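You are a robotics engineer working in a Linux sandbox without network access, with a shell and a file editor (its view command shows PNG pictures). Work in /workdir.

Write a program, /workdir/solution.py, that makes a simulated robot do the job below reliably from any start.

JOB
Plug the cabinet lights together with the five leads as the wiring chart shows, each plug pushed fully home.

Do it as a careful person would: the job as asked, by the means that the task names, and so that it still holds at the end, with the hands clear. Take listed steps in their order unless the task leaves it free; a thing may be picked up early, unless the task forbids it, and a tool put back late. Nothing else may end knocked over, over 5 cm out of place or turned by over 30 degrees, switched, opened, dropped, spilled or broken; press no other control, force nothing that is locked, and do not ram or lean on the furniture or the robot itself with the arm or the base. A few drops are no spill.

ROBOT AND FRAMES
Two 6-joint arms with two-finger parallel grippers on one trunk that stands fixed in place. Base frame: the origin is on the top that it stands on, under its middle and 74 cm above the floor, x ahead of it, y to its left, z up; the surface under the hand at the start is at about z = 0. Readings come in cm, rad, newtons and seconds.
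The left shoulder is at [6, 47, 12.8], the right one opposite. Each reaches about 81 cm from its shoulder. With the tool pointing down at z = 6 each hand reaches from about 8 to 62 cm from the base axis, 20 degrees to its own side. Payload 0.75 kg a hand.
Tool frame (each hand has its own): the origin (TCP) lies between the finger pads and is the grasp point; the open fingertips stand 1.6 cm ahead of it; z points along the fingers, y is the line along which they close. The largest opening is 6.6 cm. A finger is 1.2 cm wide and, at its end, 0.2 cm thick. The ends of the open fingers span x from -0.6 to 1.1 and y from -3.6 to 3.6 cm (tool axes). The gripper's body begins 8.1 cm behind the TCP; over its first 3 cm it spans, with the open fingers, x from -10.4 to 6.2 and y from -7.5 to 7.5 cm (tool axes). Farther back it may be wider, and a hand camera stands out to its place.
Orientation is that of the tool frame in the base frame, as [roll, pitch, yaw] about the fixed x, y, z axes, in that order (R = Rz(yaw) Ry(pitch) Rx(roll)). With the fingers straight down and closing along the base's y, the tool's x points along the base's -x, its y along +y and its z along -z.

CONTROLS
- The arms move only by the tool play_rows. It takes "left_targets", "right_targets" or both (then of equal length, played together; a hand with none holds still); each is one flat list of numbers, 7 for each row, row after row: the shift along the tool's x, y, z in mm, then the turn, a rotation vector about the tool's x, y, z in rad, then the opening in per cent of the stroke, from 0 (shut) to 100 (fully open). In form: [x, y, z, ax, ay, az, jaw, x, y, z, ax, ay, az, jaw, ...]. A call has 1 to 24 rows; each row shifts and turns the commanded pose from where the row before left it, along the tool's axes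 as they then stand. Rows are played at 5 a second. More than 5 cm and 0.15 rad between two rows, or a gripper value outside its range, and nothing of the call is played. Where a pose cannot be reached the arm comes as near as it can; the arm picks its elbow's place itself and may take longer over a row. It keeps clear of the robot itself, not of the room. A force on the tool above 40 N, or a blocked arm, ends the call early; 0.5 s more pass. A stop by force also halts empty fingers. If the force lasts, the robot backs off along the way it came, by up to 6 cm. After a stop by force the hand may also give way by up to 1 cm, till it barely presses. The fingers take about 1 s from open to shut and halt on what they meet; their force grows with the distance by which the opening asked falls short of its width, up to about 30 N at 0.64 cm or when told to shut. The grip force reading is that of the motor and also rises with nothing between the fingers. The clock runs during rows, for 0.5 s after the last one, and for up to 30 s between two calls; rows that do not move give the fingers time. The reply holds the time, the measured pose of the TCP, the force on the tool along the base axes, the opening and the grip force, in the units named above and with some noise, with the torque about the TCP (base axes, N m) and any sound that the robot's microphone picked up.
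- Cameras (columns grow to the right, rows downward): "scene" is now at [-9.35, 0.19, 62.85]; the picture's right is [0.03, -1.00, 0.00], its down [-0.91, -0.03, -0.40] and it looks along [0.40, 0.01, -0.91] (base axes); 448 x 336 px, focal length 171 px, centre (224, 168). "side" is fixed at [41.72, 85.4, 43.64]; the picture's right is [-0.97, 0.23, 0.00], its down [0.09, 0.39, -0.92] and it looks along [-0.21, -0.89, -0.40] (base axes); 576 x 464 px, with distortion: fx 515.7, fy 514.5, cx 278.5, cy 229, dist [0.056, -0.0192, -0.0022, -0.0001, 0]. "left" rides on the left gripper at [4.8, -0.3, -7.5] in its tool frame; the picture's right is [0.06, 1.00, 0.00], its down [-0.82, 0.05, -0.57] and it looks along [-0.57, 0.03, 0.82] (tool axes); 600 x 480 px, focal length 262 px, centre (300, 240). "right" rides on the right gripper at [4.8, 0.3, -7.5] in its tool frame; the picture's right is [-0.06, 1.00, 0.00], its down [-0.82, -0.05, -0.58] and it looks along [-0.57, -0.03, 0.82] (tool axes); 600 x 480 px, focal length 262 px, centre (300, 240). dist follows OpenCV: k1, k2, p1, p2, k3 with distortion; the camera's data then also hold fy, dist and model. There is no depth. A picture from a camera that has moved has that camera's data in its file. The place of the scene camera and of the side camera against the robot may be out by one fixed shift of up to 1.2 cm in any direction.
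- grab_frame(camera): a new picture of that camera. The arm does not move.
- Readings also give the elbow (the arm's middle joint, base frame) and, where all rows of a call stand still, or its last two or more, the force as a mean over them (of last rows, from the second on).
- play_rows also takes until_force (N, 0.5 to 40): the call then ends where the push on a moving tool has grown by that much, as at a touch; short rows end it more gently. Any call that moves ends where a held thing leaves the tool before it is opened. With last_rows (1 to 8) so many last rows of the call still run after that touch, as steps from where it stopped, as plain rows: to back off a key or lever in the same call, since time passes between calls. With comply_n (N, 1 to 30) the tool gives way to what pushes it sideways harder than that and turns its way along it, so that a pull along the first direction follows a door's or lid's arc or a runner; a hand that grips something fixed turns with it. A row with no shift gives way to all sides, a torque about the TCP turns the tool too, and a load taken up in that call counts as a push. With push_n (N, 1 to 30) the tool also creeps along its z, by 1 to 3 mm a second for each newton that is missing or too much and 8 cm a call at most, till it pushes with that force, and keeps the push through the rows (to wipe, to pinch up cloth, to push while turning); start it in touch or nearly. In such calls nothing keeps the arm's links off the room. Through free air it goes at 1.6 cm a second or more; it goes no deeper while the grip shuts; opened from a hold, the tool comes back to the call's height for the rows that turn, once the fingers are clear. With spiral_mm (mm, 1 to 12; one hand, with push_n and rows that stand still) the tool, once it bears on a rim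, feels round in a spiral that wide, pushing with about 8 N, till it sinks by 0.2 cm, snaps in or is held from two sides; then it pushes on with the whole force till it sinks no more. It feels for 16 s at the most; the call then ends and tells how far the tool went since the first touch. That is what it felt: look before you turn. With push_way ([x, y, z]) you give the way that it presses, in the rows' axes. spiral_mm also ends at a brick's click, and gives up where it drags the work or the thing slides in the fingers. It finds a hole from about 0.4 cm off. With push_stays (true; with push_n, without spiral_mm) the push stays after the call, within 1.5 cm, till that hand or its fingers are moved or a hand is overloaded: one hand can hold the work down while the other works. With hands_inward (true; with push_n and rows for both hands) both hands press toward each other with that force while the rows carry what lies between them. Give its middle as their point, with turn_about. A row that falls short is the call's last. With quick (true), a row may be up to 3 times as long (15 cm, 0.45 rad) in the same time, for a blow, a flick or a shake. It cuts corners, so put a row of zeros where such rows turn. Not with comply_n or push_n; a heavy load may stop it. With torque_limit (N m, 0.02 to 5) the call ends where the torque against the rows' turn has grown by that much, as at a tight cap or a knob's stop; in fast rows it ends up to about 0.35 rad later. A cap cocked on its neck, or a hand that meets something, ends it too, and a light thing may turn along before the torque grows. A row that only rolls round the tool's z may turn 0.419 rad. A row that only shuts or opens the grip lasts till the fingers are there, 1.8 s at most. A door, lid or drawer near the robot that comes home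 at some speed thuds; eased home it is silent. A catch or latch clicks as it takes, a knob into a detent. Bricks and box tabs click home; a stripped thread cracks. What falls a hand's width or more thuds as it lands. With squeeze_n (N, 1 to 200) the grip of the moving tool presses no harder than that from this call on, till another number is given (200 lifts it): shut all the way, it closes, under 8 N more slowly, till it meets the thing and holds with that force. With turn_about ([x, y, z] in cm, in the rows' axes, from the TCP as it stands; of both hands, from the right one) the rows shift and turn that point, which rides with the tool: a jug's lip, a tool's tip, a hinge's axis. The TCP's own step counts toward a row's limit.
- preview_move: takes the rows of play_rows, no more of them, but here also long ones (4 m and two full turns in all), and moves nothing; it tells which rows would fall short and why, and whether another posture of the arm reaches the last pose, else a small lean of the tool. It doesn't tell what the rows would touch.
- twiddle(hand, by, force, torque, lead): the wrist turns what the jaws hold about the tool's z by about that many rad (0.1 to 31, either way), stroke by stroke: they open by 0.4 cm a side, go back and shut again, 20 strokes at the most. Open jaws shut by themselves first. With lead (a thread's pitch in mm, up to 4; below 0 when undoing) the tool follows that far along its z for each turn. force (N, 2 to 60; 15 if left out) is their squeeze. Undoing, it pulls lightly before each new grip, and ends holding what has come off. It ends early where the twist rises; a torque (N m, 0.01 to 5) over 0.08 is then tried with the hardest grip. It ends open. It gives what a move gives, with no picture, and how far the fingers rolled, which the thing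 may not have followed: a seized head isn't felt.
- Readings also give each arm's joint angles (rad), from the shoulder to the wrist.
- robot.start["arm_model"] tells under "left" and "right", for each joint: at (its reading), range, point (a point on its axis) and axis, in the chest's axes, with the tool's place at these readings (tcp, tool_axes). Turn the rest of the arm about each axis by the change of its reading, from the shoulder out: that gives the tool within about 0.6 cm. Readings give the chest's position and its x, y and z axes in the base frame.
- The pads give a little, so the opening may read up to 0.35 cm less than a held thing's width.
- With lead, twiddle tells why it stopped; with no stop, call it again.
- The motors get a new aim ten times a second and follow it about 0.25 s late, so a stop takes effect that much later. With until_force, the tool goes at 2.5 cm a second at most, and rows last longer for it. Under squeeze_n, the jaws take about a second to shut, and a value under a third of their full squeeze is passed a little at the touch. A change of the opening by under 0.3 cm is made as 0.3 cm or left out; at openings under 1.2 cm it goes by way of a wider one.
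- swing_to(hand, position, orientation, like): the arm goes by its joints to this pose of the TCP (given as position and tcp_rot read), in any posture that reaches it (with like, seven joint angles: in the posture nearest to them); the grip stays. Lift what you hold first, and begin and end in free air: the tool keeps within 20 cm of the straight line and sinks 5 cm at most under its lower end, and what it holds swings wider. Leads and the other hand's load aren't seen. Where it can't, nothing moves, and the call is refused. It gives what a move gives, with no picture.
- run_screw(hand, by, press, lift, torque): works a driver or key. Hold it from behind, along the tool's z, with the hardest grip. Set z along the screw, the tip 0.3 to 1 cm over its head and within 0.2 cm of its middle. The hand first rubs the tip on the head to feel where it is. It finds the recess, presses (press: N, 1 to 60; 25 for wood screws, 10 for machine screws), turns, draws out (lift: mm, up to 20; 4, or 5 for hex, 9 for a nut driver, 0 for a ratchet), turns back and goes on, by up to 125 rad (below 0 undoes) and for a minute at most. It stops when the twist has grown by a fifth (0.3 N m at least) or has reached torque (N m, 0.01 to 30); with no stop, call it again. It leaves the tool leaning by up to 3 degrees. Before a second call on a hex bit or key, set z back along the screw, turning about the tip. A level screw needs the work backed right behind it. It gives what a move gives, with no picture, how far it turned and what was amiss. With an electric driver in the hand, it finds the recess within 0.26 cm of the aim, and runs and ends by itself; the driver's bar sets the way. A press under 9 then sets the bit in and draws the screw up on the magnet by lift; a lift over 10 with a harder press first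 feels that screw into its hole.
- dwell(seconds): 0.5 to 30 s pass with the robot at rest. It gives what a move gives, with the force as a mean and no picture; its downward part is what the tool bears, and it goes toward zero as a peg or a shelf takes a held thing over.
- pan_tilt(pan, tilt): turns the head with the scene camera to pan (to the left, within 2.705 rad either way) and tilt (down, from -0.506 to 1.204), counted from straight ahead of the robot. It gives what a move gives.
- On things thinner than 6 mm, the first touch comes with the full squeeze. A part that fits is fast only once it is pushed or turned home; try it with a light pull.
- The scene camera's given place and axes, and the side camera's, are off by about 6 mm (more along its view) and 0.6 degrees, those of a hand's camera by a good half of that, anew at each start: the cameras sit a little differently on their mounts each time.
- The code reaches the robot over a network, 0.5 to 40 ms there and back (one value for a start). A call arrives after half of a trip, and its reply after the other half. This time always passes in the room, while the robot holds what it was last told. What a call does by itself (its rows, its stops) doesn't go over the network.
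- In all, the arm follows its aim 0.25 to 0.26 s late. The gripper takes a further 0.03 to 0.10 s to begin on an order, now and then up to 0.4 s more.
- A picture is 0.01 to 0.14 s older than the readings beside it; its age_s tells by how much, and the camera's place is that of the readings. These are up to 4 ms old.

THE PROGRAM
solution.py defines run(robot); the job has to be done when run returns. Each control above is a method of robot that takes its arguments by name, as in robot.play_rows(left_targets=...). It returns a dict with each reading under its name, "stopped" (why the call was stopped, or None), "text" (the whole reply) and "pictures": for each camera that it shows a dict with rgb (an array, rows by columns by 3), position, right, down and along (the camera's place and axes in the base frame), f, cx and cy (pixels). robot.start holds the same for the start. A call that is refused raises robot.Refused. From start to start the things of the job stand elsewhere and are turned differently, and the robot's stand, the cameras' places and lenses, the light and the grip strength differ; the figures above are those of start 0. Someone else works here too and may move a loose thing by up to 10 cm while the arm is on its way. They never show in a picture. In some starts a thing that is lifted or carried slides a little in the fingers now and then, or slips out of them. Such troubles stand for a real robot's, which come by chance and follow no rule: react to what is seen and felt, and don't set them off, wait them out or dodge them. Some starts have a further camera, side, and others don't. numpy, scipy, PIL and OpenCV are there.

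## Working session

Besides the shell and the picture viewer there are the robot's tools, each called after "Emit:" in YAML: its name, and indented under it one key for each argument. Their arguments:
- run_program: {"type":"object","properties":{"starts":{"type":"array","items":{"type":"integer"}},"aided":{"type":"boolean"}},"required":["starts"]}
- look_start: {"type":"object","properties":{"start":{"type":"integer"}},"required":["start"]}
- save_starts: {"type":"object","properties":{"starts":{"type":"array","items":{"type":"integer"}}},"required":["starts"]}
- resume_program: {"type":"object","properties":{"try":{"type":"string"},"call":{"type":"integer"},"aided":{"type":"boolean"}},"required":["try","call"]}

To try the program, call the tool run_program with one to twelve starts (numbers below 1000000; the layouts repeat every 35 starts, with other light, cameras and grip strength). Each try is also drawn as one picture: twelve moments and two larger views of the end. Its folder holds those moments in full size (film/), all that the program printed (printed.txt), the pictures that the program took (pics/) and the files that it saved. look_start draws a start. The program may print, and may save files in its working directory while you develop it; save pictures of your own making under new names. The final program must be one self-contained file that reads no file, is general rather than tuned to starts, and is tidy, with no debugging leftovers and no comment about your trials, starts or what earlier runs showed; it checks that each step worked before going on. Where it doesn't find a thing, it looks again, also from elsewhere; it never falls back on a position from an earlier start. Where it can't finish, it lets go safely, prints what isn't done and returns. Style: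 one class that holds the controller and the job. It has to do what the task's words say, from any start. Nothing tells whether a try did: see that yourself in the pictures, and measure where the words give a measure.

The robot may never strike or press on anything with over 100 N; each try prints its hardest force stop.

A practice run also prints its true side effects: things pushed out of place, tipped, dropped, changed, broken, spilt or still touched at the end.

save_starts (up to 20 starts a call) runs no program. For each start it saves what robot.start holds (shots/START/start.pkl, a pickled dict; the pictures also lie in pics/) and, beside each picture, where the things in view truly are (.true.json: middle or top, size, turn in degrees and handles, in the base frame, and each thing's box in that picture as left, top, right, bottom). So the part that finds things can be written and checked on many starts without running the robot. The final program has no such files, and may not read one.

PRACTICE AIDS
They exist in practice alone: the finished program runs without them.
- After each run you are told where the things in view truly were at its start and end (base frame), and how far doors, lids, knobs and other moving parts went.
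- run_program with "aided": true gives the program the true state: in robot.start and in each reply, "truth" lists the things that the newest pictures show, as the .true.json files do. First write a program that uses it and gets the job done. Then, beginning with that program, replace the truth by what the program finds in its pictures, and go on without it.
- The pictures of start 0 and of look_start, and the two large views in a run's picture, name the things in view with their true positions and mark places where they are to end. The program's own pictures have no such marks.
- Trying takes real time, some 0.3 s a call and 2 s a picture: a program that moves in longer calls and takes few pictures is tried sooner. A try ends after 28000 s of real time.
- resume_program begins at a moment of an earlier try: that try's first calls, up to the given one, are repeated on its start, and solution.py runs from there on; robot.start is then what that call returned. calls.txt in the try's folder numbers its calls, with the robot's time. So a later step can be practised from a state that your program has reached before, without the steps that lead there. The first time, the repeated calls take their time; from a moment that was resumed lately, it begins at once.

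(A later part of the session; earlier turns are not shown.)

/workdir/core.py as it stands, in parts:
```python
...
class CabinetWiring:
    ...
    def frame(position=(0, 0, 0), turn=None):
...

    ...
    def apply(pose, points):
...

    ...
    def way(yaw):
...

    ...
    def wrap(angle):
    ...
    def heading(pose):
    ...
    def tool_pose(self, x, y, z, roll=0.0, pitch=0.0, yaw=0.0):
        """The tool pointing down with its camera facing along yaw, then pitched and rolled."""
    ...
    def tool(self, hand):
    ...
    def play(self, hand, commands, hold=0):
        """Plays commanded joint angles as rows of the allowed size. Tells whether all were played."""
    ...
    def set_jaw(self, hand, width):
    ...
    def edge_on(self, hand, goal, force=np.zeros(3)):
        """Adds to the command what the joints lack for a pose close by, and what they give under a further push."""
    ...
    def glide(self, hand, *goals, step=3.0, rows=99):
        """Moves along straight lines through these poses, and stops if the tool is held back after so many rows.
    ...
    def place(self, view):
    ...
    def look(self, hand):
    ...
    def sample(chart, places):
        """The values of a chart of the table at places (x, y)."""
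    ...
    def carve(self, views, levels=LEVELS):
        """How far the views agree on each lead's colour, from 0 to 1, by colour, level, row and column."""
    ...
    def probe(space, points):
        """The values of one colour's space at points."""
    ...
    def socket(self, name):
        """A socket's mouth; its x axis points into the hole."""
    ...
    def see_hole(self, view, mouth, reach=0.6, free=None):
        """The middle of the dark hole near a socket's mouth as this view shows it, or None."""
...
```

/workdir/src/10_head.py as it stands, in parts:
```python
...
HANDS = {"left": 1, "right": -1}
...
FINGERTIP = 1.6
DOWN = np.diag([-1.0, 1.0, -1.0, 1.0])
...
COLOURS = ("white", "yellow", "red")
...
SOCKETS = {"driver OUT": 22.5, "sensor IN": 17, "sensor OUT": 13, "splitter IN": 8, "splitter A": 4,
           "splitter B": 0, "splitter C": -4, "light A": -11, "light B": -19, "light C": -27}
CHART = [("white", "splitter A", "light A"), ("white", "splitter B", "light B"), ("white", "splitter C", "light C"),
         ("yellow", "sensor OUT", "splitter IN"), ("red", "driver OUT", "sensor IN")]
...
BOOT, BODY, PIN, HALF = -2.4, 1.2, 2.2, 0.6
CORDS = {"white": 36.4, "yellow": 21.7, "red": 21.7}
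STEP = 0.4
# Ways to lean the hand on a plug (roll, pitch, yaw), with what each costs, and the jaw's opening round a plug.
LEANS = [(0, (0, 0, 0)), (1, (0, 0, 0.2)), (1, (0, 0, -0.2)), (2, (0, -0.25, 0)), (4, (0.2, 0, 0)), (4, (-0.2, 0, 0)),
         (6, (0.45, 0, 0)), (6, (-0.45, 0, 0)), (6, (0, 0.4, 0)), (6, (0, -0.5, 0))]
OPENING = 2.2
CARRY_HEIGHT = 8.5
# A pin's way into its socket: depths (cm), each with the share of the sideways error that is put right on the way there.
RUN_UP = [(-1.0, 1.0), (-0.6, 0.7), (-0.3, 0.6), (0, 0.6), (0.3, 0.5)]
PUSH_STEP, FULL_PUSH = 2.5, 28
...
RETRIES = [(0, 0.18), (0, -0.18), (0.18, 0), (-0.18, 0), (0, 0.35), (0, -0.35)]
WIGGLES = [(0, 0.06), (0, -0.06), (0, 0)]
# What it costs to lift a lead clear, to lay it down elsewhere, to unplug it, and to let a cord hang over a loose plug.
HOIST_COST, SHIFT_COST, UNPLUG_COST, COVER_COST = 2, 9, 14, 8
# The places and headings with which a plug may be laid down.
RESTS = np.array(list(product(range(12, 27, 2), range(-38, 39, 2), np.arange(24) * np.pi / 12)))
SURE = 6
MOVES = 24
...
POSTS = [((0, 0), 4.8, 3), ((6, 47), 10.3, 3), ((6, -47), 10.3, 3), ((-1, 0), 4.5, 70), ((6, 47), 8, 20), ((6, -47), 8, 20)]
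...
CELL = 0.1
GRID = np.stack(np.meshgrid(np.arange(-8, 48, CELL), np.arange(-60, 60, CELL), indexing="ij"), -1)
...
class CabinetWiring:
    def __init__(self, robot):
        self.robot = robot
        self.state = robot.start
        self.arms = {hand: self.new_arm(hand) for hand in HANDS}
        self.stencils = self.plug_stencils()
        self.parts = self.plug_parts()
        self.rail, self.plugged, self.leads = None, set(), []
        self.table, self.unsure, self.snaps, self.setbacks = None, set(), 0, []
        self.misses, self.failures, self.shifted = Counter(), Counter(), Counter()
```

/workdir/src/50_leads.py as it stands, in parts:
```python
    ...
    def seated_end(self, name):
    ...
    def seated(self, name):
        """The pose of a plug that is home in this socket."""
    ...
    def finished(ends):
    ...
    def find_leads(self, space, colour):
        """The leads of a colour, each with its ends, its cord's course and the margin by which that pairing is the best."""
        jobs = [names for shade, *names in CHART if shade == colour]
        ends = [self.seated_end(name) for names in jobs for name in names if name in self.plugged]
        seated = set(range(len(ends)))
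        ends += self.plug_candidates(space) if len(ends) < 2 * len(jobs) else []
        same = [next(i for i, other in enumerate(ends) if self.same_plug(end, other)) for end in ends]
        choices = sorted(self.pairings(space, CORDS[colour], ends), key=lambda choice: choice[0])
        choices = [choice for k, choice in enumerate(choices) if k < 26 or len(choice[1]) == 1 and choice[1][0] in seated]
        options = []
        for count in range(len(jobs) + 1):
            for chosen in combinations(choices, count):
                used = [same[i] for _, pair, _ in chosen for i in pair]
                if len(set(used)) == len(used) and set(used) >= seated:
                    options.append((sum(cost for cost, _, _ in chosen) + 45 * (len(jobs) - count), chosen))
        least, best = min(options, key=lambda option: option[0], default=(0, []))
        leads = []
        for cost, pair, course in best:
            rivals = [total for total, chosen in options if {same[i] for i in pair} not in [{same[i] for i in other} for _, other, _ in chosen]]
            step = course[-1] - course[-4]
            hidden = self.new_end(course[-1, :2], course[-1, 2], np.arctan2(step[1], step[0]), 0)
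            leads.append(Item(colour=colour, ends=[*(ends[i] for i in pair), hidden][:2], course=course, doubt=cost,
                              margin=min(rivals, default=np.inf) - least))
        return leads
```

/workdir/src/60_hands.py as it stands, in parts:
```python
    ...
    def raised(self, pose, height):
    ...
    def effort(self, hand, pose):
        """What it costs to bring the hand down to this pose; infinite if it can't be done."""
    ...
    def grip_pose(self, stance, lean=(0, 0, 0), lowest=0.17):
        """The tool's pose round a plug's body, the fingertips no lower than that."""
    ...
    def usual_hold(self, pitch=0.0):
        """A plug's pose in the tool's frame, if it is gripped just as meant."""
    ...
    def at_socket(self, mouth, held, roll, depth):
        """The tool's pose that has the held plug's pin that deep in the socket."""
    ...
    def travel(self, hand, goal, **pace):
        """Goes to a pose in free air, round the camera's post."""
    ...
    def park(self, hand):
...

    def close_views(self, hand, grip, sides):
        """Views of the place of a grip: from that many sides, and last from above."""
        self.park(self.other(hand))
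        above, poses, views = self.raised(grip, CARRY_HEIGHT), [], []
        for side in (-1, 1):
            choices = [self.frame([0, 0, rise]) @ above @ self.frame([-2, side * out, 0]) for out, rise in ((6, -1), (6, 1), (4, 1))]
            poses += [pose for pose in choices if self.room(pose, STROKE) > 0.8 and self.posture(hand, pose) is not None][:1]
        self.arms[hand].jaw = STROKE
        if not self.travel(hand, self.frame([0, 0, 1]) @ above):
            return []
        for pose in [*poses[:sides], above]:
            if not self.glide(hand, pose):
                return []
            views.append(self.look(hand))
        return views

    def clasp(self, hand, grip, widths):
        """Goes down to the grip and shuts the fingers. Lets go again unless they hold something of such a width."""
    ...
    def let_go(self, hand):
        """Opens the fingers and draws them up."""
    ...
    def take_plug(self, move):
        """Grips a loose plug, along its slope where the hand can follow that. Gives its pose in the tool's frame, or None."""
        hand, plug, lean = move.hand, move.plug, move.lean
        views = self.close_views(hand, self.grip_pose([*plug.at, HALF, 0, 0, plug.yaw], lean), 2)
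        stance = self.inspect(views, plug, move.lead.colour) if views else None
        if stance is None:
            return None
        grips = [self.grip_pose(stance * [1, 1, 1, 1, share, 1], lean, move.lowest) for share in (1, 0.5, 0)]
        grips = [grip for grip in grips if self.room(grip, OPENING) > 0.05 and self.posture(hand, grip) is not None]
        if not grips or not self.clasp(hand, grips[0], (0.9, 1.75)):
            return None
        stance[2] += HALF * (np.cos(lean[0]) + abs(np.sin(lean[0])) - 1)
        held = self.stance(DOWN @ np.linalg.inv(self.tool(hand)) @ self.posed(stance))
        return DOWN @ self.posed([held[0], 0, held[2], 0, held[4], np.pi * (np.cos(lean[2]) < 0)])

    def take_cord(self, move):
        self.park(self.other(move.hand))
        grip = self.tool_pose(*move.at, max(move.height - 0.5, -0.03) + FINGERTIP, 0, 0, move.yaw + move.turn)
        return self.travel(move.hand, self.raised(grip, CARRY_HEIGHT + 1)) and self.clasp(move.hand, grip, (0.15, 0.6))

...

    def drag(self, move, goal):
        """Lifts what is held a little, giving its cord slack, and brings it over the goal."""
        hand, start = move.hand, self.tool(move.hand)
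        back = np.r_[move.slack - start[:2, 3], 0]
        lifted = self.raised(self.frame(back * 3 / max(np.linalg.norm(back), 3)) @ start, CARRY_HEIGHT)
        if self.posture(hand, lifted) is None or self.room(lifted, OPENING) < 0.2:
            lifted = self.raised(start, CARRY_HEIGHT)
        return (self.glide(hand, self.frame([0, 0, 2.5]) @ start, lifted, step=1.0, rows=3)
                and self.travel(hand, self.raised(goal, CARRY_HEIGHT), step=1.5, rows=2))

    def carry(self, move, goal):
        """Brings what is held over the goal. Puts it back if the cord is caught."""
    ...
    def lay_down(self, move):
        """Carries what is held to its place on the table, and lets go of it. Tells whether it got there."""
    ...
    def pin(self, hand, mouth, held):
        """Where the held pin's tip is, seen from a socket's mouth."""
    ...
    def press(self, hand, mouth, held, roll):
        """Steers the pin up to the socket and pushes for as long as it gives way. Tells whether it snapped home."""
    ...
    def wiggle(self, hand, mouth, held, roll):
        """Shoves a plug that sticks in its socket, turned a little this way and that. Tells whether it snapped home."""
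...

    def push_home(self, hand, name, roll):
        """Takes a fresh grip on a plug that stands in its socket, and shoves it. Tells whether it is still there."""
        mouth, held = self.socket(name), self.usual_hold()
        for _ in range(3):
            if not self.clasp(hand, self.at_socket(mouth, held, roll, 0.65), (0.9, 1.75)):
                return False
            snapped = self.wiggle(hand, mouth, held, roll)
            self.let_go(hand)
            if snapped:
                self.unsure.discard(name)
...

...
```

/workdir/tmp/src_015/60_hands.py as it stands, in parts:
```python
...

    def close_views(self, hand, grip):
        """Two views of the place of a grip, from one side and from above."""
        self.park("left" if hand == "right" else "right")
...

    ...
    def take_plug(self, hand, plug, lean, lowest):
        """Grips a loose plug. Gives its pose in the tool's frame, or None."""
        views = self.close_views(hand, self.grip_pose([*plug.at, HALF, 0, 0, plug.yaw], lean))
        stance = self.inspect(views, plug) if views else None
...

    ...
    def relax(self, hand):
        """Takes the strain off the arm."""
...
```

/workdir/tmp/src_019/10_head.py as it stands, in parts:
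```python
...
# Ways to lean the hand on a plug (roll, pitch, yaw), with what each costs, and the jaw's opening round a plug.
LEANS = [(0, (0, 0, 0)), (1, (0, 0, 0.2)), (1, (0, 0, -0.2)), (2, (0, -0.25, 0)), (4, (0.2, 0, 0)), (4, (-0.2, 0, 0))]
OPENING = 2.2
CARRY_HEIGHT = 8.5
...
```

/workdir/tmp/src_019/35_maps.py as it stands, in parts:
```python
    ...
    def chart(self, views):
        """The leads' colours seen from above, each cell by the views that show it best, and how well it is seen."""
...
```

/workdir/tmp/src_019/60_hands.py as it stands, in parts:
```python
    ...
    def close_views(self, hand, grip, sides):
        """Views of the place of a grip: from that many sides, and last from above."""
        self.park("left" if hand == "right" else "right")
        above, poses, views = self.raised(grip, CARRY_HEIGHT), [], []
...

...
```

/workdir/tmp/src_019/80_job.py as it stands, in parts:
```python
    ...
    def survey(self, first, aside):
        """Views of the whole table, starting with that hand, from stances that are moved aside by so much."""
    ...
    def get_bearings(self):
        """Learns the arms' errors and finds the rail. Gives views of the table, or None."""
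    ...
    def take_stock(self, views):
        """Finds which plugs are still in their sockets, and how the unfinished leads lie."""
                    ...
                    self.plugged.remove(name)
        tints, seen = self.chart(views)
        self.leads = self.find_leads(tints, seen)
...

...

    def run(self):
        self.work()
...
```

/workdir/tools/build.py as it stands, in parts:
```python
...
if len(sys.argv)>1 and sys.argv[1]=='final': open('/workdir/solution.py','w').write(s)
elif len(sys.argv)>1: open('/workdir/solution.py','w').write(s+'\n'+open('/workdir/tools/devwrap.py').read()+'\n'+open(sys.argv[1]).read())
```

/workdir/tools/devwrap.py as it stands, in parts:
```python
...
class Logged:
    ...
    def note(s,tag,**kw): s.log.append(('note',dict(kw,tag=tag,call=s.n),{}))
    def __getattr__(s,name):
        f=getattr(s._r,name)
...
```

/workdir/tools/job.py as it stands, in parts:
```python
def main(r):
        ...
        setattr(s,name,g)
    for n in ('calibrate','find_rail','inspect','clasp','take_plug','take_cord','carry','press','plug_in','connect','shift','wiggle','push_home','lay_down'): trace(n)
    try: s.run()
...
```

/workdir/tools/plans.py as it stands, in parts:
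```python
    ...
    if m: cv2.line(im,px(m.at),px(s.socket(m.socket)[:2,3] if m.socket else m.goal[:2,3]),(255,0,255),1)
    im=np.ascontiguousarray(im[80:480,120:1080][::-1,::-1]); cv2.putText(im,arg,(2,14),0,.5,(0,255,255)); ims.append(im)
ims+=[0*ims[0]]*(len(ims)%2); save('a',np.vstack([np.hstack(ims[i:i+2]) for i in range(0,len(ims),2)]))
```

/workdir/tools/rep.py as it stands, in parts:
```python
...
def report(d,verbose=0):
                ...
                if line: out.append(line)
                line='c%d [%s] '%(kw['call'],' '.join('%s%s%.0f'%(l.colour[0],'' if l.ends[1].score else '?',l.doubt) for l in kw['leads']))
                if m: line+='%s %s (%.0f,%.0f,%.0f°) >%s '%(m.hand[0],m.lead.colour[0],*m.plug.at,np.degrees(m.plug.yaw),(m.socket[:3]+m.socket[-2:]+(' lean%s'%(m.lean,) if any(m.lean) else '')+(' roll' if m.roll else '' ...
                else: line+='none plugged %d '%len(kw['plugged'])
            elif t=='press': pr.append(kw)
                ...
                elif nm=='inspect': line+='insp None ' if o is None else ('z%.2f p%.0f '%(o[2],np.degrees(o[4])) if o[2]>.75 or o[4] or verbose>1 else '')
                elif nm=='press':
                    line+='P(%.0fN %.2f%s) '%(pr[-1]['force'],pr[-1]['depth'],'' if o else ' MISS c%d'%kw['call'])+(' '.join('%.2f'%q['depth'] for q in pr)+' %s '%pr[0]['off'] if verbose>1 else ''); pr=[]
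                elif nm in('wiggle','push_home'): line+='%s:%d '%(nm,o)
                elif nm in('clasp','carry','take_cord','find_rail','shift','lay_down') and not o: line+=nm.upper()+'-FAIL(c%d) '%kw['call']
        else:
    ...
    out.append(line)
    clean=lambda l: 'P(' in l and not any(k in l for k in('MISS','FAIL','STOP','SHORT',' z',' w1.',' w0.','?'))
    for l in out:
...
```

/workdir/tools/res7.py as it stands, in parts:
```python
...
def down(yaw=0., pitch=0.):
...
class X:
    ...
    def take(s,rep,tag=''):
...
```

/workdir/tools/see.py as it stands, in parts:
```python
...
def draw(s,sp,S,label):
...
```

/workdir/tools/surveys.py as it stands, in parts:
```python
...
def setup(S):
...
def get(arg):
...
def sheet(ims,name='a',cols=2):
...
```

View /workdir/tmp/a.png

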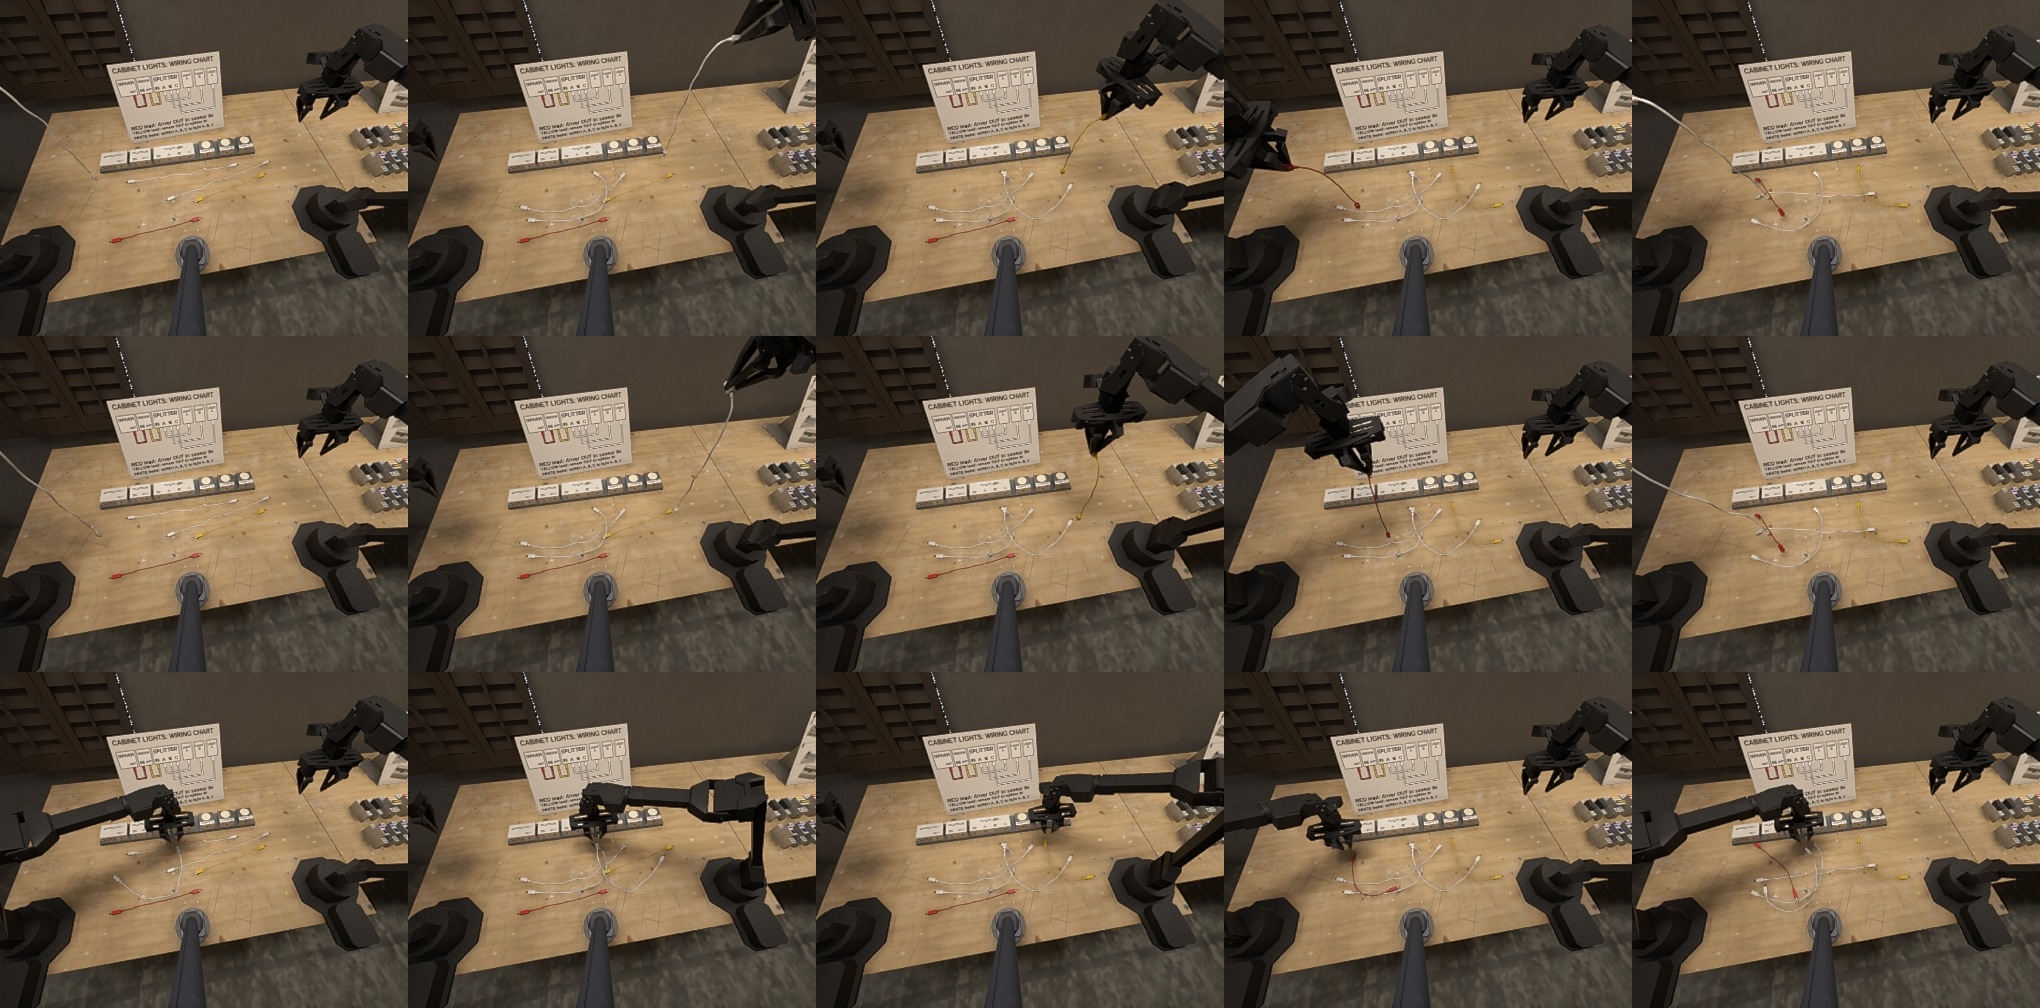

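```bash
cd /workdir
cat > src/70_plan.py <<'EOF'
    # ------------------------------------------------------------------ ways to take hold of a lead

    def setback(self, at):
        return sum(5 * (np.linalg.norm(place - at, axis=-1) < 1.5) for place in self.setbacks)

    def beside(self, points, at, yaw, length, width):
        """Those of the points that lie in a box round a place, as seen from above."""
        offsets = points[:, :2] - at
        return points[(np.abs(offsets @ self.way(yaw)) < length) & (np.abs(offsets @ self.way(yaw + np.pi / 2)) < width)]

    def crowding(self, lead, own, at, height, yaw, half):
        """What other things add to the cost of a grip on a part of that half width, and whether any lies beside it."""
        cords = np.concatenate([own, *(other.course for other in self.leads if other is not lead)])
        plugs = [end.at + step * self.way(end.yaw) for other in self.leads for end in other.ends
                 for step in np.linspace(BOOT, PIN, 8) if end.score and np.any(end.at != at)]
        spots = np.array(list(product(np.linspace(-0.6, 0.4, 6), np.outer([-1, 1], np.linspace(half + 0.4, 1.4, 4)).ravel())))
        places = at + spots[:, :1] * self.way(yaw) + spots[:, 1:] * self.way(yaw + np.pi / 2)
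        near = self.beside(cords, at, yaw, 1.1, 1.6)
        hemmed = len(near) > 0 or np.sort(self.sample(self.floor, places))[-3:].mean() > 0.6
        covered = np.any(near[:, 2] > height + 0.35)
        touching = len(self.beside(np.reshape(plugs, (-1, 2)), at, yaw, 1.2, 1.9)) > 0
        return 3 * hemmed + 10 * covered + 12 * touching + self.setback(at), hemmed

    def best_lean(self, hand, plug, turn, leans):
        best = (np.inf, None)
        for cost, (roll, pitch, yaw) in leans:
            if cost < best[0]:
                lean = (roll, pitch, yaw + turn)
                cost += self.effort(hand, self.grip_pose([*plug.at, plug.height, 0, 0, plug.yaw], lean))
                best = min(best, (cost, lean), key=lambda choice: choice[0])
        return best

    def holds(self, lead, plug, partner, course):
        """The ways to take a lead at or near a plug whose cord takes this course; exact ones will do for plugging it in."""
        basic = dict(lead=lead, plug=plug, partner=partner, at=plug.at, along=0, turn=0, lean=(0, 0, 0), exact=False)
        if plug.socket:
            for hand in HANDS:
                cost = UNPLUG_COST + self.best_roll(hand, plug.socket)[0] + self.setback(plug.at)
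                yield Item(**{**basic, "exact": True}, hand=hand, cost=cost)
            return
        if plug.score:
            cost, hemmed = self.crowding(lead, course[8:], plug.at, plug.height, plug.yaw, HALF)
            cost += 2 * max(plug.height - HALF, 0) + 10 * max(0.75 - plug.score, 0)
            for hand, (turn, leans) in product(HANDS, ((0, LEANS), (0, STEEP_LEANS), (np.pi, LEANS + STEEP_LEANS))):
                more, lean = self.best_lean(hand, plug, turn, leans)
                yield Item(**{**basic, "turn": turn, "lean": lean, "exact": leans is LEANS}, hand=hand, cost=cost + more,
                           lowest=0.5 if hemmed else 0.17)
        for k in range(3, len(course) - 12, 3):
            step, (*at, height) = course[k - 2] - course[k + 2], course[k]
            yaw, along = np.arctan2(step[1], step[0]), STEP * k - BOOT
            cost, hemmed = self.crowding(lead, np.delete(course, np.s_[max(k - 6, 0):k + 7], 0), np.array(at), height, yaw, 0.15)
            cost += 3 + 0.25 * along + 8 * hemmed + 3 * abs(step[2]) + 10 * (self.probe(lead.space, course[k - 2:k + 3]).min() < 0.5)
            for hand, turn in product(HANDS, (0, np.pi)):
                grip = self.tool_pose(*at, FINGERTIP + max(height - 0.6, -0.03), 0, 0, yaw + turn)
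                yield Item(**{**basic, "at": np.array(at), "along": along, "turn": turn}, hand=hand, grip=grip,
                           cost=cost + self.effort(hand, grip))

    # ------------------------------------------------------------------ choosing the next move

    def best_roll(self, hand, name, pitch=0.0):
        """The cost of plugging into this socket with this hand, and the roll about the pin that it takes."""
        mouth = self.socket(name)
        across = abs(mouth[1, 3] - self.arms[hand].points[0][1])
        basic = 0.05 * across + 0.4 * max(across - 48, 0) + 3 * self.failures[hand, name]
        return min((basic + 12 * abs(roll) + self.effort(hand, self.at_socket(mouth, self.usual_hold(pitch), roll, 0.5)), roll)
                   for roll in (0, -0.2 * HANDS[hand]))

    def awkward(self, hand, at, yaw):
        """A rough cost of having the hand down at about such places and headings."""
        out = at - self.arms[hand].points[0][:2]
        reach, turn = np.linalg.norm(out, axis=-1), np.abs(self.wrap(yaw - np.arctan2(out[..., 1], out[..., 0])))
        to_rail = (self.rail[:2, 3] - at) @ self.rail[:2, 0]
        to_post = np.linalg.norm(at + 2 * self.way(yaw) - POSTS[3][0], axis=-1)
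        return 1.5 * sum(np.maximum(over, 0) for over in (reach - 52, 24 - reach, 8 - to_rail, 17 - to_post, 8 * (turn - 2.4)))

    def clutter(self, lead):
        """What it costs a plug of this lead to come to rest at each cell, among the other leads."""
        others = np.uint8(self.floor > 0.6)
        for other in sorted(self.leads, key=lambda other: other is not lead):
            line = np.r_[[other.ends[0].at], other.course[:, :2], [other.ends[1].at]]
            cv2.polylines(others, [np.int32((line - GRID[0, 0]) / CELL)[:, ::-1].copy()], False, *((0, 17) if other is lead else (1, 4)))
        return 35 * cv2.GaussianBlur(np.float32(others), (0, 0), 20)

    def in_loops(self, places):
        """How far these places lie where each lead of the chart will hang, from 0 to 1."""
        x, y = np.moveaxis((places - self.rail[:2, 3]) @ self.rail[:2, :2], -1, 0)
        within = [np.minimum(SOCKETS[first] - y, y - SOCKETS[second]) for _, first, second in CHART]
        return np.stack([np.clip(1 + side / 4, 0, 1) * np.clip((19 + x) / 4, 0, 1) for side in within], -1)

    def laying(self, hand, lead, along, at, yaw):
        """For a hoisted lead that is brought down to these places and headings, the cost of each landing place."""
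        away, over = LANDINGS - at[..., None, :], LANDINGS + HANG * self.way(yaw)[..., None, :]
        far = np.linalg.norm(away, axis=-1)
        bend = 1 + np.sum(away * self.way(yaw)[..., None, :], axis=-1) / np.maximum(far, 1)
        return (0.5 * np.abs(far - 0.55 * (CORDS[lead.colour] - along) - 8.5) + 2 * bend + self.sample(lead.clutter, LANDINGS)
                + np.linalg.norm(self.within_reach(hand, over) - over, axis=-1)
                + np.maximum(8 - (self.rail[:2, 3] - LANDINGS) @ self.rail[:2, 0], 0))

    def targets(self, lead, plug, partner):
        """Where a plug may go: for each socket and hand, what is left to do from there and where the other end should land."""
        taken = self.plugged - {plug.socket}
        for job, (colour, *names) in enumerate(CHART):
            for (name, other), hand in product((names, names[::-1]), HANDS):
                if colour != lead.colour or (other != partner.socket if partner.socket else taken & set(names)):
                    continue
                cost, landing = self.plugging[hand, name][0] + UNPLUG_COST * (name in taken), None
                if not partner.socket:
                    away = LANDINGS - self.apply(self.socket(name), [-13, 0, 0])[:2]
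                    second = np.min([self.awkward(next_hand, LANDINGS, np.arctan2(away[:, 1], away[:, 0]))
                                     + self.plugging[next_hand, other][0] for next_hand in HANDS], axis=0)
                    costs = self.laying(hand, lead, 0, self.seated(name)[:2, 3], self.heading(self.rail))
                    costs += np.minimum(second, SHIFT_COST + 8) + self.setback(LANDINGS)
                    cost, landing = cost + costs.min(), LANDINGS[costs.argmin()]
                if np.isfinite(cost):
                    yield Item(job=job, socket=name, hand=hand, cost=cost, landing=landing, free=name not in taken)

    def insertions(self, hold, targets):
        """The moves that take a plug by this hold straight to a socket."""
        for target in targets:
            if hold.exact and target.hand == hold.hand and target.free and not (hold.plug.socket == target.socket and hold.partner.socket):
                plain = self.plugging[hold.hand, target.socket]
                cost, roll = self.best_roll(hold.hand, target.socket, hold.lean[1]) if hold.lean[1] else plain
                cost += hold.cost + target.cost - plain[0] + (3 * max(8 - hold.lead.margin, 0) if hold.partner.socket else 0)
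                yield Item(**{**vars(hold), **vars(target), "cost": cost}, roll=roll)

    def shifts(self, hold, targets):
        """For each lead of the chart that this one may become, the best move that lays it down elsewhere by this hold."""
        lead, partner, hand = hold.lead, hold.partner, hold.hand
        at, yaws = RESTS[:, :2], RESTS[:, 2]
        plugs = at + min(hold.along, 9) * self.way(yaws)
        costs = self.awkward(hand, at, yaws + hold.turn) + self.sample(lead.clutter, plugs) + self.setback(plugs)
        costs += 10 * (np.linalg.norm(plugs - hold.plug.at, axis=1) < 4) + 0.03 * np.linalg.norm(at - hold.at, axis=1)
        if partner.socket:
            away = at - partner.at + 7 * self.way(partner.yaw)
            far, length = np.maximum(np.linalg.norm(away, axis=1), 1), CORDS[lead.colour] - hold.along - 5
            costs += 4 * (1 - np.sum(away * self.way(yaws), axis=1) / far) + 0.25 * np.abs(far - 0.75 * length) + 100 * (far > length)
        else:
            layings = self.laying(hand, lead, hold.along, at, yaws)
            costs += 0.5 * layings.min(1)
        for job in {target.job for target in targets}:
            totals = costs + np.min([self.awkward(target.hand, plugs, yaws) + target.cost for target in targets if target.job == job], axis=0)
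            for k in np.argsort(totals)[:40]:
                goal = self.tool_pose(*at[k], 2.2, 0, 0, yaws[k] + hold.turn)
                if np.isfinite(self.effort(hand, goal)):
                    cost = SHIFT_COST + hold.cost + totals[k] + 3 * self.shifted[lead.colour]
                    yield Item(**{**vars(hold), "cost": cost}, job=job, socket=None, goal=goal,
                               landing=None if partner.socket else LANDINGS[layings[k].argmin()])
                    break

    def moves(self, lead):
        lead.clutter, found = self.clutter(lead), []
        for (plug, partner), course in ((lead.ends, lead.course), (lead.ends[::-1], lead.course[::-1])):
            holds = sorted(self.holds(lead, plug, partner, course), key=lambda hold: hold.cost)
            targets = list(self.targets(lead, plug, partner))
            for rank, hold in enumerate(hold for hold in holds if np.isfinite(hold.cost)):
                found += [*self.insertions(hold, targets), *(self.shifts(hold, targets) if rank < 3 else [])]
        for move in found:
            move.cost += 0.2 * max(lead.doubt, 0)
            move.covers = COVER_COST * (self.in_loops(move.at) + 0.25 * self.in_loops(lead.course[:, :2]).max(0))
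        return [move for move in found if np.isfinite(move.cost)]

    def best_order(self, moves, left, done, known):
        """The cheapest way to do the leads that are left after the chart's lines that are done: its cost and first move."""
        if (left, done) not in known:
            choices = [(move.cost + move.covers[list(done)].sum() + 0.9 * self.best_order(moves, left - {k}, done | {move.job}, known)[0], move)
                       for k in left for move in moves[k] if move.job not in done]
            known[left, done] = min(choices, key=lambda choice: choice[0], default=(40 * len(left), None))
        return known[left, done]

    def next_move(self):
        """The best move for a lead that is begun, else the first one of the best order; None if there is none."""
        self.plugging = {(hand, name): self.best_roll(hand, name) for hand in HANDS for name in SOCKETS}
        leads = [lead for lead in self.leads if not self.finished(lead.ends)]
        begun = [move for lead in leads if lead.ends[0].socket for move in self.moves(lead)]
        if begun:
            return min(begun, key=lambda move: move.cost)
        moves = [self.moves(lead) for lead in leads]
        return self.best_order(moves, frozenset(range(len(moves))), frozenset(), {})[1]
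EOF
python3 - <<'EOF'
p='/workdir/src/10_head.py'; s=open(p).read()
s=s.replace('''(4, (-0.2, 0, 0)),
         (6, (0.45, 0, 0)), (6, (-0.45, 0, 0)), (6, (0, 0.4, 0)), (6, (0, -0.5, 0))]''','''(4, (-0.2, 0, 0))]
STEEP_LEANS = [(6, (0.45, 0, 0)), (6, (-0.45, 0, 0)), (6, (0, 0.4, 0)), (6, (0, -0.5, 0))]''')
s=s.replace('''# What it costs to lift a lead clear, to lay it down elsewhere, to unplug it, and to let a cord hang over a loose plug.
HOIST_COST, SHIFT_COST, UNPLUG_COST, COVER_COST = 2, 9, 14, 8
# The places and headings with which a plug may be laid down.
RESTS = np.array(list(product(range(12, 27, 2), range(-38, 39, 2), np.arange(24) * np.pi / 12)))
''','''# What it costs to lay a lead down elsewhere, to unplug it, and to let a cord hang over a loose plug.
SHIFT_COST, UNPLUG_COST, COVER_COST = 9, 16, 8
# Where the far end of a hoisted lead may land, how far it hangs behind the hand, and how a held plug may be laid down.
LANDINGS = np.array(list(product(range(12, 27, 2), range(-38, 39, 2))), float)
HANG = 7
RESTS = np.array([(*place, yaw) for place in LANDINGS[::2] for yaw in np.arange(16) * np.pi / 8])
''')
s=s.replace("self.table, self.unsure, self.snaps, self.setbacks = None, set(), 0, []","self.floor, self.plugging, self.unsure, self.snaps, self.setbacks = None, {}, set(), 0, []")
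open(p,'w').write(s)

p='/workdir/src/50_leads.py'; s=open(p).read()
s=s.replace('''course=course, doubt=cost,
                              margin=''','''course=course, doubt=cost,
                              space=space, margin=''')
open(p,'w').write(s)

p='/workdir/src/60_hands.py'; s=open(p).read()
a=s.index("    def take_cord"); b=s.index("    def drag(")
s=s[:a]+'''    def take(self, move):
        """Takes hold of a lead as planned. Gives the plug's pose in the tool's frame, which means nothing for a cord; or None."""
        hand, name, held = move.hand, move.plug.socket, self.usual_hold()
        self.park(self.other(hand))
        if not name and not move.along:
            return self.take_plug(move)
        roll = self.plugging[hand, name][1] if name else 0
        grip = self.at_socket(self.socket(name), held, roll, 0.9) if name else move.grip
        if not self.travel(hand, self.raised(grip, CARRY_HEIGHT + 1)) or not self.clasp(hand, grip, PLUG_WIDTHS if name else CORD_WIDTHS):
            return None
        if name and not self.pull_out(hand, name, held, roll):
            self.let_go(hand)
            return None
        return held

    def within_reach(self, hand, places):
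        """The nearest places over which the hand can be held high, clear of the camera's post."""
        shoulder = self.arms[hand].points[0][:2]
        out = np.maximum(places, [17, -np.inf]) - shoulder
        far = np.linalg.norm(out, axis=-1, keepdims=True)
        return shoulder + out * np.clip(far, 24, 51) / far

    def hoist(self, move, goal):
        """Lifts a loose lead clear of the others and lays it out from its landing place to the goal."""
        hand, start, height = move.hand, self.tool(move.hand), CORDS[move.lead.colour] - move.along + 10
        yaw = self.heading(goal @ DOWN)
        lifted = self.tool_pose(*self.within_reach(hand, start[:2, 3]), height, 0, 0, self.heading(start @ DOWN))
        over = self.tool_pose(*self.within_reach(hand, move.landing + HANG * self.way(yaw - move.turn)), height, 0, 0, yaw)
        return (self.glide(hand, self.frame([0, 0, 2.5]) @ start, lifted, step=1.2, rows=3)
                and self.glide(hand, over, step=1.5, rows=6) and self.play(hand, [], hold=10)
                and self.glide(hand, self.raised(over, height - 6), self.raised(goal, CARRY_HEIGHT), step=1.2, rows=6))

'''+s[b:]
s=s.replace('''        """Lifts what is held a little, giving its cord slack, and brings it over the goal."""
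        hand, start = move.hand, self.tool(move.hand)
        back = np.r_[move.slack - start[:2, 3], 0]
''','''        """Lifts the loose end of a lead that is plugged in, giving its cord slack, and brings it over the goal."""
        hand, start = move.hand, self.tool(move.hand)
        back = np.r_[move.partner.at + 3 * BOOT * self.way(move.partner.yaw) - start[:2, 3], 0]
''')
s=s.replace('''        self.park(self.other(hand))
        above, poses''','''        above, poses''')
s=s.replace("self.clasp(hand, grips[0], (0.9, 1.75))","self.clasp(hand, grips[0], PLUG_WIDTHS)")
s=s.replace('''    def close_views(self, hand, grip, sides):
        """Views of the place of a grip: from that many sides, and last from above."""''','''    def close_views(self, hand, grip):
        """Views of the place of a grip: from both sides, and last from above."""''').replace("[*poses[:sides], above]","[*poses, above]").replace("plug.yaw], lean), 2)","plug.yaw], lean))")
a=s.index("    def push_home")
s=s[:a]+'''    def pull_out(self, hand, name, held, roll):
        """Draws the held plug out of its socket, pulling harder each time. Tells whether it came."""
        mouth = self.socket(name)
        for share in (0.3, 0.6, 1, 1):
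            self.edge_on(hand, self.at_socket(mouth, held, roll, self.pin(hand, mouth, held)[0]), -share * FULL_PUSH * mouth[:3, 0])
            self.relax(hand)
            if self.pin(hand, mouth, held)[0] < -0.6:
                break
        else:
            return False
        if self.state[hand + "_width"] < PLUG_WIDTHS[0]:
            return False
        self.plugged.discard(name)
        self.unsure.discard(name)
        return True

    def push_home(self, hand, name, roll):
        """Takes a fresh grip on a plug that sticks in its socket, and shoves it. Tells whether it is left in there."""
        mouth, held = self.socket(name), self.usual_hold()
        for _ in range(3):
            self.set_jaw(hand, OPENING)
            for _ in range(3):
                self.edge_on(hand, self.at_socket(mouth, held, roll, 0.65))
            if self.set_jaw(hand, 0) < PLUG_WIDTHS[0]:
                return False
            if self.wiggle(hand, mouth, held, roll):
                return True
        if sum(self.failures[either, name] for either in HANDS) < 2 and self.pull_out(hand, name, held, roll):
            return False
        self.unsure.add(name)
        return True

    def plug_in(self, hand, name, held, roll):
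        """Brings the held plug home in the socket, trying round about where it misses. Tells whether it is in."""
        mouth = self.socket(name)
        for attempt in range(3):
            aim = mouth @ self.frame([0, *RETRIES[self.misses[name] % len(RETRIES)]]) if attempt else mouth
            self.misses[name] += attempt > 0
            if not self.glide(hand, *[self.at_socket(aim, held, roll, depth) for depth in (-2.6, -1.5)], step=0.8):
                return False
            view = self.look(hand)
            hole = self.see_hole(view, mouth, 0.4, np.ones(view.rgb.shape[:2]))
            self.robot.note("aim", hole=None if hole is None else self.apply(np.linalg.inv(mouth), hole), held=held, mouth=mouth)
            if hole is not None:
                aim = self.frame(0.6 * (hole - mouth[:3, 3])) @ aim
            if self.press(hand, aim, held, roll):
                return True
            self.look(hand)  # dev
            depth = self.pin(hand, aim, held)[0]
            if depth < 0.65:
                self.glide(hand, self.frame(-1.2 * mouth[:3, 0]) @ self.tool(hand), step=0.5)
                if self.pin(hand, aim, held)[0] < depth - 0.55:
                    continue
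                self.relax(hand)
            return self.push_home(hand, name, roll)
        return False
'''
open(p,'w').write(s)

p='/workdir/src/10_head.py'; s=open(p).read()
s=s.replace("OPENING = 2.2\n","OPENING = 2.2\nPLUG_WIDTHS, CORD_WIDTHS = (0.9, 1.14), (0.15, 0.5)\n")
open(p,'w').write(s)

p='/workdir/src/80_job.py'; s=open(p).read()
s=s.replace('self.park("left" if hand == "right" else "right")','self.park(self.other(hand))')
a=s.index("        tints, seen = self.chart(views)"); b=s.index("    def run(self)")
s=s[:a]+'''        spaces = self.carve(views)
        self.leads = [lead for space, colour in zip(spaces, COLOURS) for lead in self.find_leads(space, colour)]
        self.floor = np.float32(spaces[:, :3].max((0, 1)))

    def remember(self, move):
        """Notes where a move has left the ends of its lead, so that they are known again as one lead's."""
        ends = [move.plug, move.partner]
        if move.socket:
            ends[0] = self.seated_end(move.socket)
        else:
            ends[0] = Item(at=move.goal[:2, 3], spread=3 + move.along)
        if move.landing is not None:
            ends[1] = Item(at=move.landing, spread=8)
        move.lead.ends, move.lead.margin = ends, np.inf

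    def put_aside(self, move):
        """Lays a plug that didn't go in down in the open."""
        hand = move.hand
        if self.state[hand + "_width"] > CORD_WIDTHS[0]:
            hold = Item(**{key: getattr(move, key) for key in ("lead", "plug", "partner", "hand", "at", "along", "turn", "cost")})
            shifts = self.shifts(hold, list(self.targets(move.lead, move.plug, move.partner)))
            shift = min(shifts, key=lambda shift: shift.cost, default=None)
            if shift is not None:
                self.lay_down(shift)
                return
        self.let_go(hand)

    def connect(self, move, held):
        """Takes the held plug to its socket. Tells whether it is in."""
        hand, mouth = move.hand, self.socket(move.socket)
        self.look(hand)  # dev
        self.robot.note("held", held=held)
        if np.isfinite(self.effort(hand, self.at_socket(mouth, held, move.roll, 0.5))):
            if not self.carry(move, self.at_socket(mouth, held, move.roll, -2.6)):
                return False
            if self.plug_in(hand, move.socket, held, move.roll):
                self.let_go(hand)
                self.plugged.add(move.socket)
                return True
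            self.failures[hand, move.socket] += 1
            self.glide(hand, self.frame(-1.5 * mouth[:3, 0]) @ self.tool(hand), step=0.8)
        self.put_aside(move)
        return False

    def make(self, move):
        """Makes a move. Tells whether it went as planned."""
        held = self.take(move)
        if held is None:
            return False
        self.shifted[move.lead.colour] += not move.socket
        return self.connect(move, held) if move.socket else self.lay_down(move)

    def work(self):
        views = self.get_bearings()
        if views is None:
            print("The rail's sockets could not be found.")
            return
        stalled, hand = 0, "left"
        for _ in range(MOVES):
            self.take_stock(views)
            move = self.next_move()
            self.robot.plan(self, move)  # dev
            if move is None and len(self.plugged) == len(SOCKETS) or stalled > 14:
                break
            stalled += 1
            if move is not None:
                hand = move.hand
                if not self.make(move):
                    self.setbacks.append(move.at)
                else:
                    self.remember(move)
                    if move.socket and move.partner.socket:
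                        stalled, self.setbacks = 0, []
                        self.shifted.clear()
            views = self.survey(hand, (0, 2, -2)[stalled % 3])

'''+s[b:]
open(p,'w').write(s)

p='/workdir/tools/devwrap.py'; s=open(p).read()
s=s.replace("    def __getattr__",'''    def plan(s,j,move):
        lean=lambda l: Item(**{k:v for k,v in vars(l).items() if k not in('clutter','space')})
        sp=np.array([next((np.float32(l.space.max(0)) for l in j.leads if l.colour==c),0*j.floor) for c in COLOURS])
        s.note('plan',tints=cv2.imencode('.png',np.uint8(255*np.clip((np.moveaxis(sp,0,-1)-.4)/.6,0,1)))[1],leads=[lean(l) for l in j.leads],move=move and Item(**{**vars(move),'lead':lean(move.lead)}),plugged=set(j.plugged),arms=pickle.dumps(j.arms),rail=j.rail,setbacks=list(j.setbacks),more=dict(misses=j.misses.copy(),failures=j.failures.copy(),shifted=j.shifted.copy(),unsure=set(j.unsure)))
    def __getattr__''')
open(p,'w').write(s)
p='/workdir/tools/job.py'; s=open(p).read()
s=s.replace("'take_cord','carry','press','plug_in','connect','shift','wiggle','push_home','lay_down'","'take','carry','press','plug_in','connect','wiggle','push_home','lay_down','pull_out','put_aside'")
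open(p,'w').write(s)
p='/workdir/tools/rep.py'; s=open(p).read()
s=s.replace("""'%s%s%.0f'%(l.colour[0],'' if l.ends[1].score else '?',l.doubt) for l in kw['leads']))""","""'%s%s%s%.0f%s'%(l.colour[0],"'"*sum(bool(e.socket) for e in l.ends),'' if l.ends[1].score else '?',l.doubt,'/%.0f'%l.margin if l.margin<8 else '') for l in kw['leads'] if not CabinetWiring.finished(l.ends)))""")
s=s.replace("""                else: line+='none plugged""","""                if m: line+='%s$%.0f '%('UNPLUG ' if m.plug.socket else '',m.cost)+('' if m.landing is None else 'P%s '%np.int32(m.landing))
                else: line+='none plugged""")
s=s.replace("nm in('wiggle','push_home')","nm in('wiggle','push_home','pull_out')").replace("'take_cord','find_rail','shift','lay_down'","'find_rail','lay_down'")
s=s.replace("elif nm=='press':","elif nm=='put_aside': line+='ASIDE '\n                elif nm=='press':")
s=s.replace("' w0.','?'","' w0.','?','UNPLUG'")
open(p,'w').write(s)
p='/workdir/tools/plans.py'; s=open(p).read()
s=s.replace("    im=np.ascontiguousarray(im[80","    if m and m.landing is not None: cv2.circle(im,px(m.landing),12,(255,0,255),1)\n    im=np.ascontiguousarray(im[80")
open(p,'w').write(s)
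EOF
python3 tools/build.py && cat > tools/think.py <<'EOF'
# usage: think.py RUN:call ... : today's perception and planner on a logged survey, drawn
from see import *
def say(m):
    return '%s %s at%s along %.0f turn %.0f lean %s %s -> %s P%s $%.1f'%(m.hand[0],m.lead.colour[0],np.int32(m.at),m.along,m.turn,m.lean and np.round(m.lean,2),'UNPLUG' if m.plug.socket else '',m.socket or 'SHIFT%s'%np.int32([*m.goal[:2,3],np.degrees(CabinetWiring.heading(m.goal@DOWN))]),None if m.landing is None else np.int32(m.landing),m.cost)
if __name__=='__main__':
    ims=[]
    for arg in sys.argv[1:]:
        S=get(arg); s,V,T=setup(S); t0=time.time(); s.take_stock(V); t1=time.time(); m=s.next_move(); t2=time.time()
        sp=np.array([next((l.space for l in s.leads if l.colour==c),None) for c in COLOURS])
        im=draw(s,sp,S,arg); px=lambda p:(959-int((p[1]-GRID[0,0,1])/CELL-120),399-int((p[0]-GRID[0,0,0])/CELL-80))
        print(arg,'%.1f %.1f'%(t1-t0,t2-t1),m and say(m),flush=True)
        if m:
            cv2.line(im,px(m.at),px(s.socket(m.socket)[:2,3] if m.socket else m.goal[:2,3]),(255,0,255),1)
            if m.landing is not None: cv2.circle(im,px(m.landing),12,(255,0,255),1)
        ims.append(im)
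    sheet(ims)
EOF
./py tools/think.py 019_start0:90 019_start1:90 019_start4:90 019_start5:90 019_start8:90 019_start6:90 019_start2:90 019_start3:90
```

```text
019_start0:90 9.0 8.5 r w at[ 29 -20] along 0 turn 0 lean [0 0 0]  -> splitter C P[ 24 -30] $5.3
019_start1:90 9.0 8.3 r w at[ 30 -19] along 0 turn 0 lean [0 0 0]  -> light C P[ 12 -14] $5.8
019_start4:90 9.4 6.4 r w at[ 23 -34] along 0 turn 0 lean [0 0 0]  -> light C P[18  0] $7.2
019_start5:90 9.2 6.7 r y at[ 23 -13] along 0 turn 0 lean [0 0 0]  -> splitter IN P[16 -4] $9.6
019_start8:90 7.9 8.0 l y at[17 -5] along 0 turn 0 lean [0.  0.  0.2]  -> splitter IN P[14 12] $8.6
019_start6:90 7.8 7.6 l y at[25 -7] along 0 turn 0 lean [0 0 0]  -> splitter IN P[24 26] $7.0
019_start2:90 9.2 8.1 r w at[ 29 -14] along 0 turn 0 lean [0 0 0]  -> splitter C P[ 26 -26] $6.2
019_start3:90 10.2 9.0 r w at[ 28 -19] along 0 turn 0 lean [0 0 0]  -> light B P[16  2] $6.7
```

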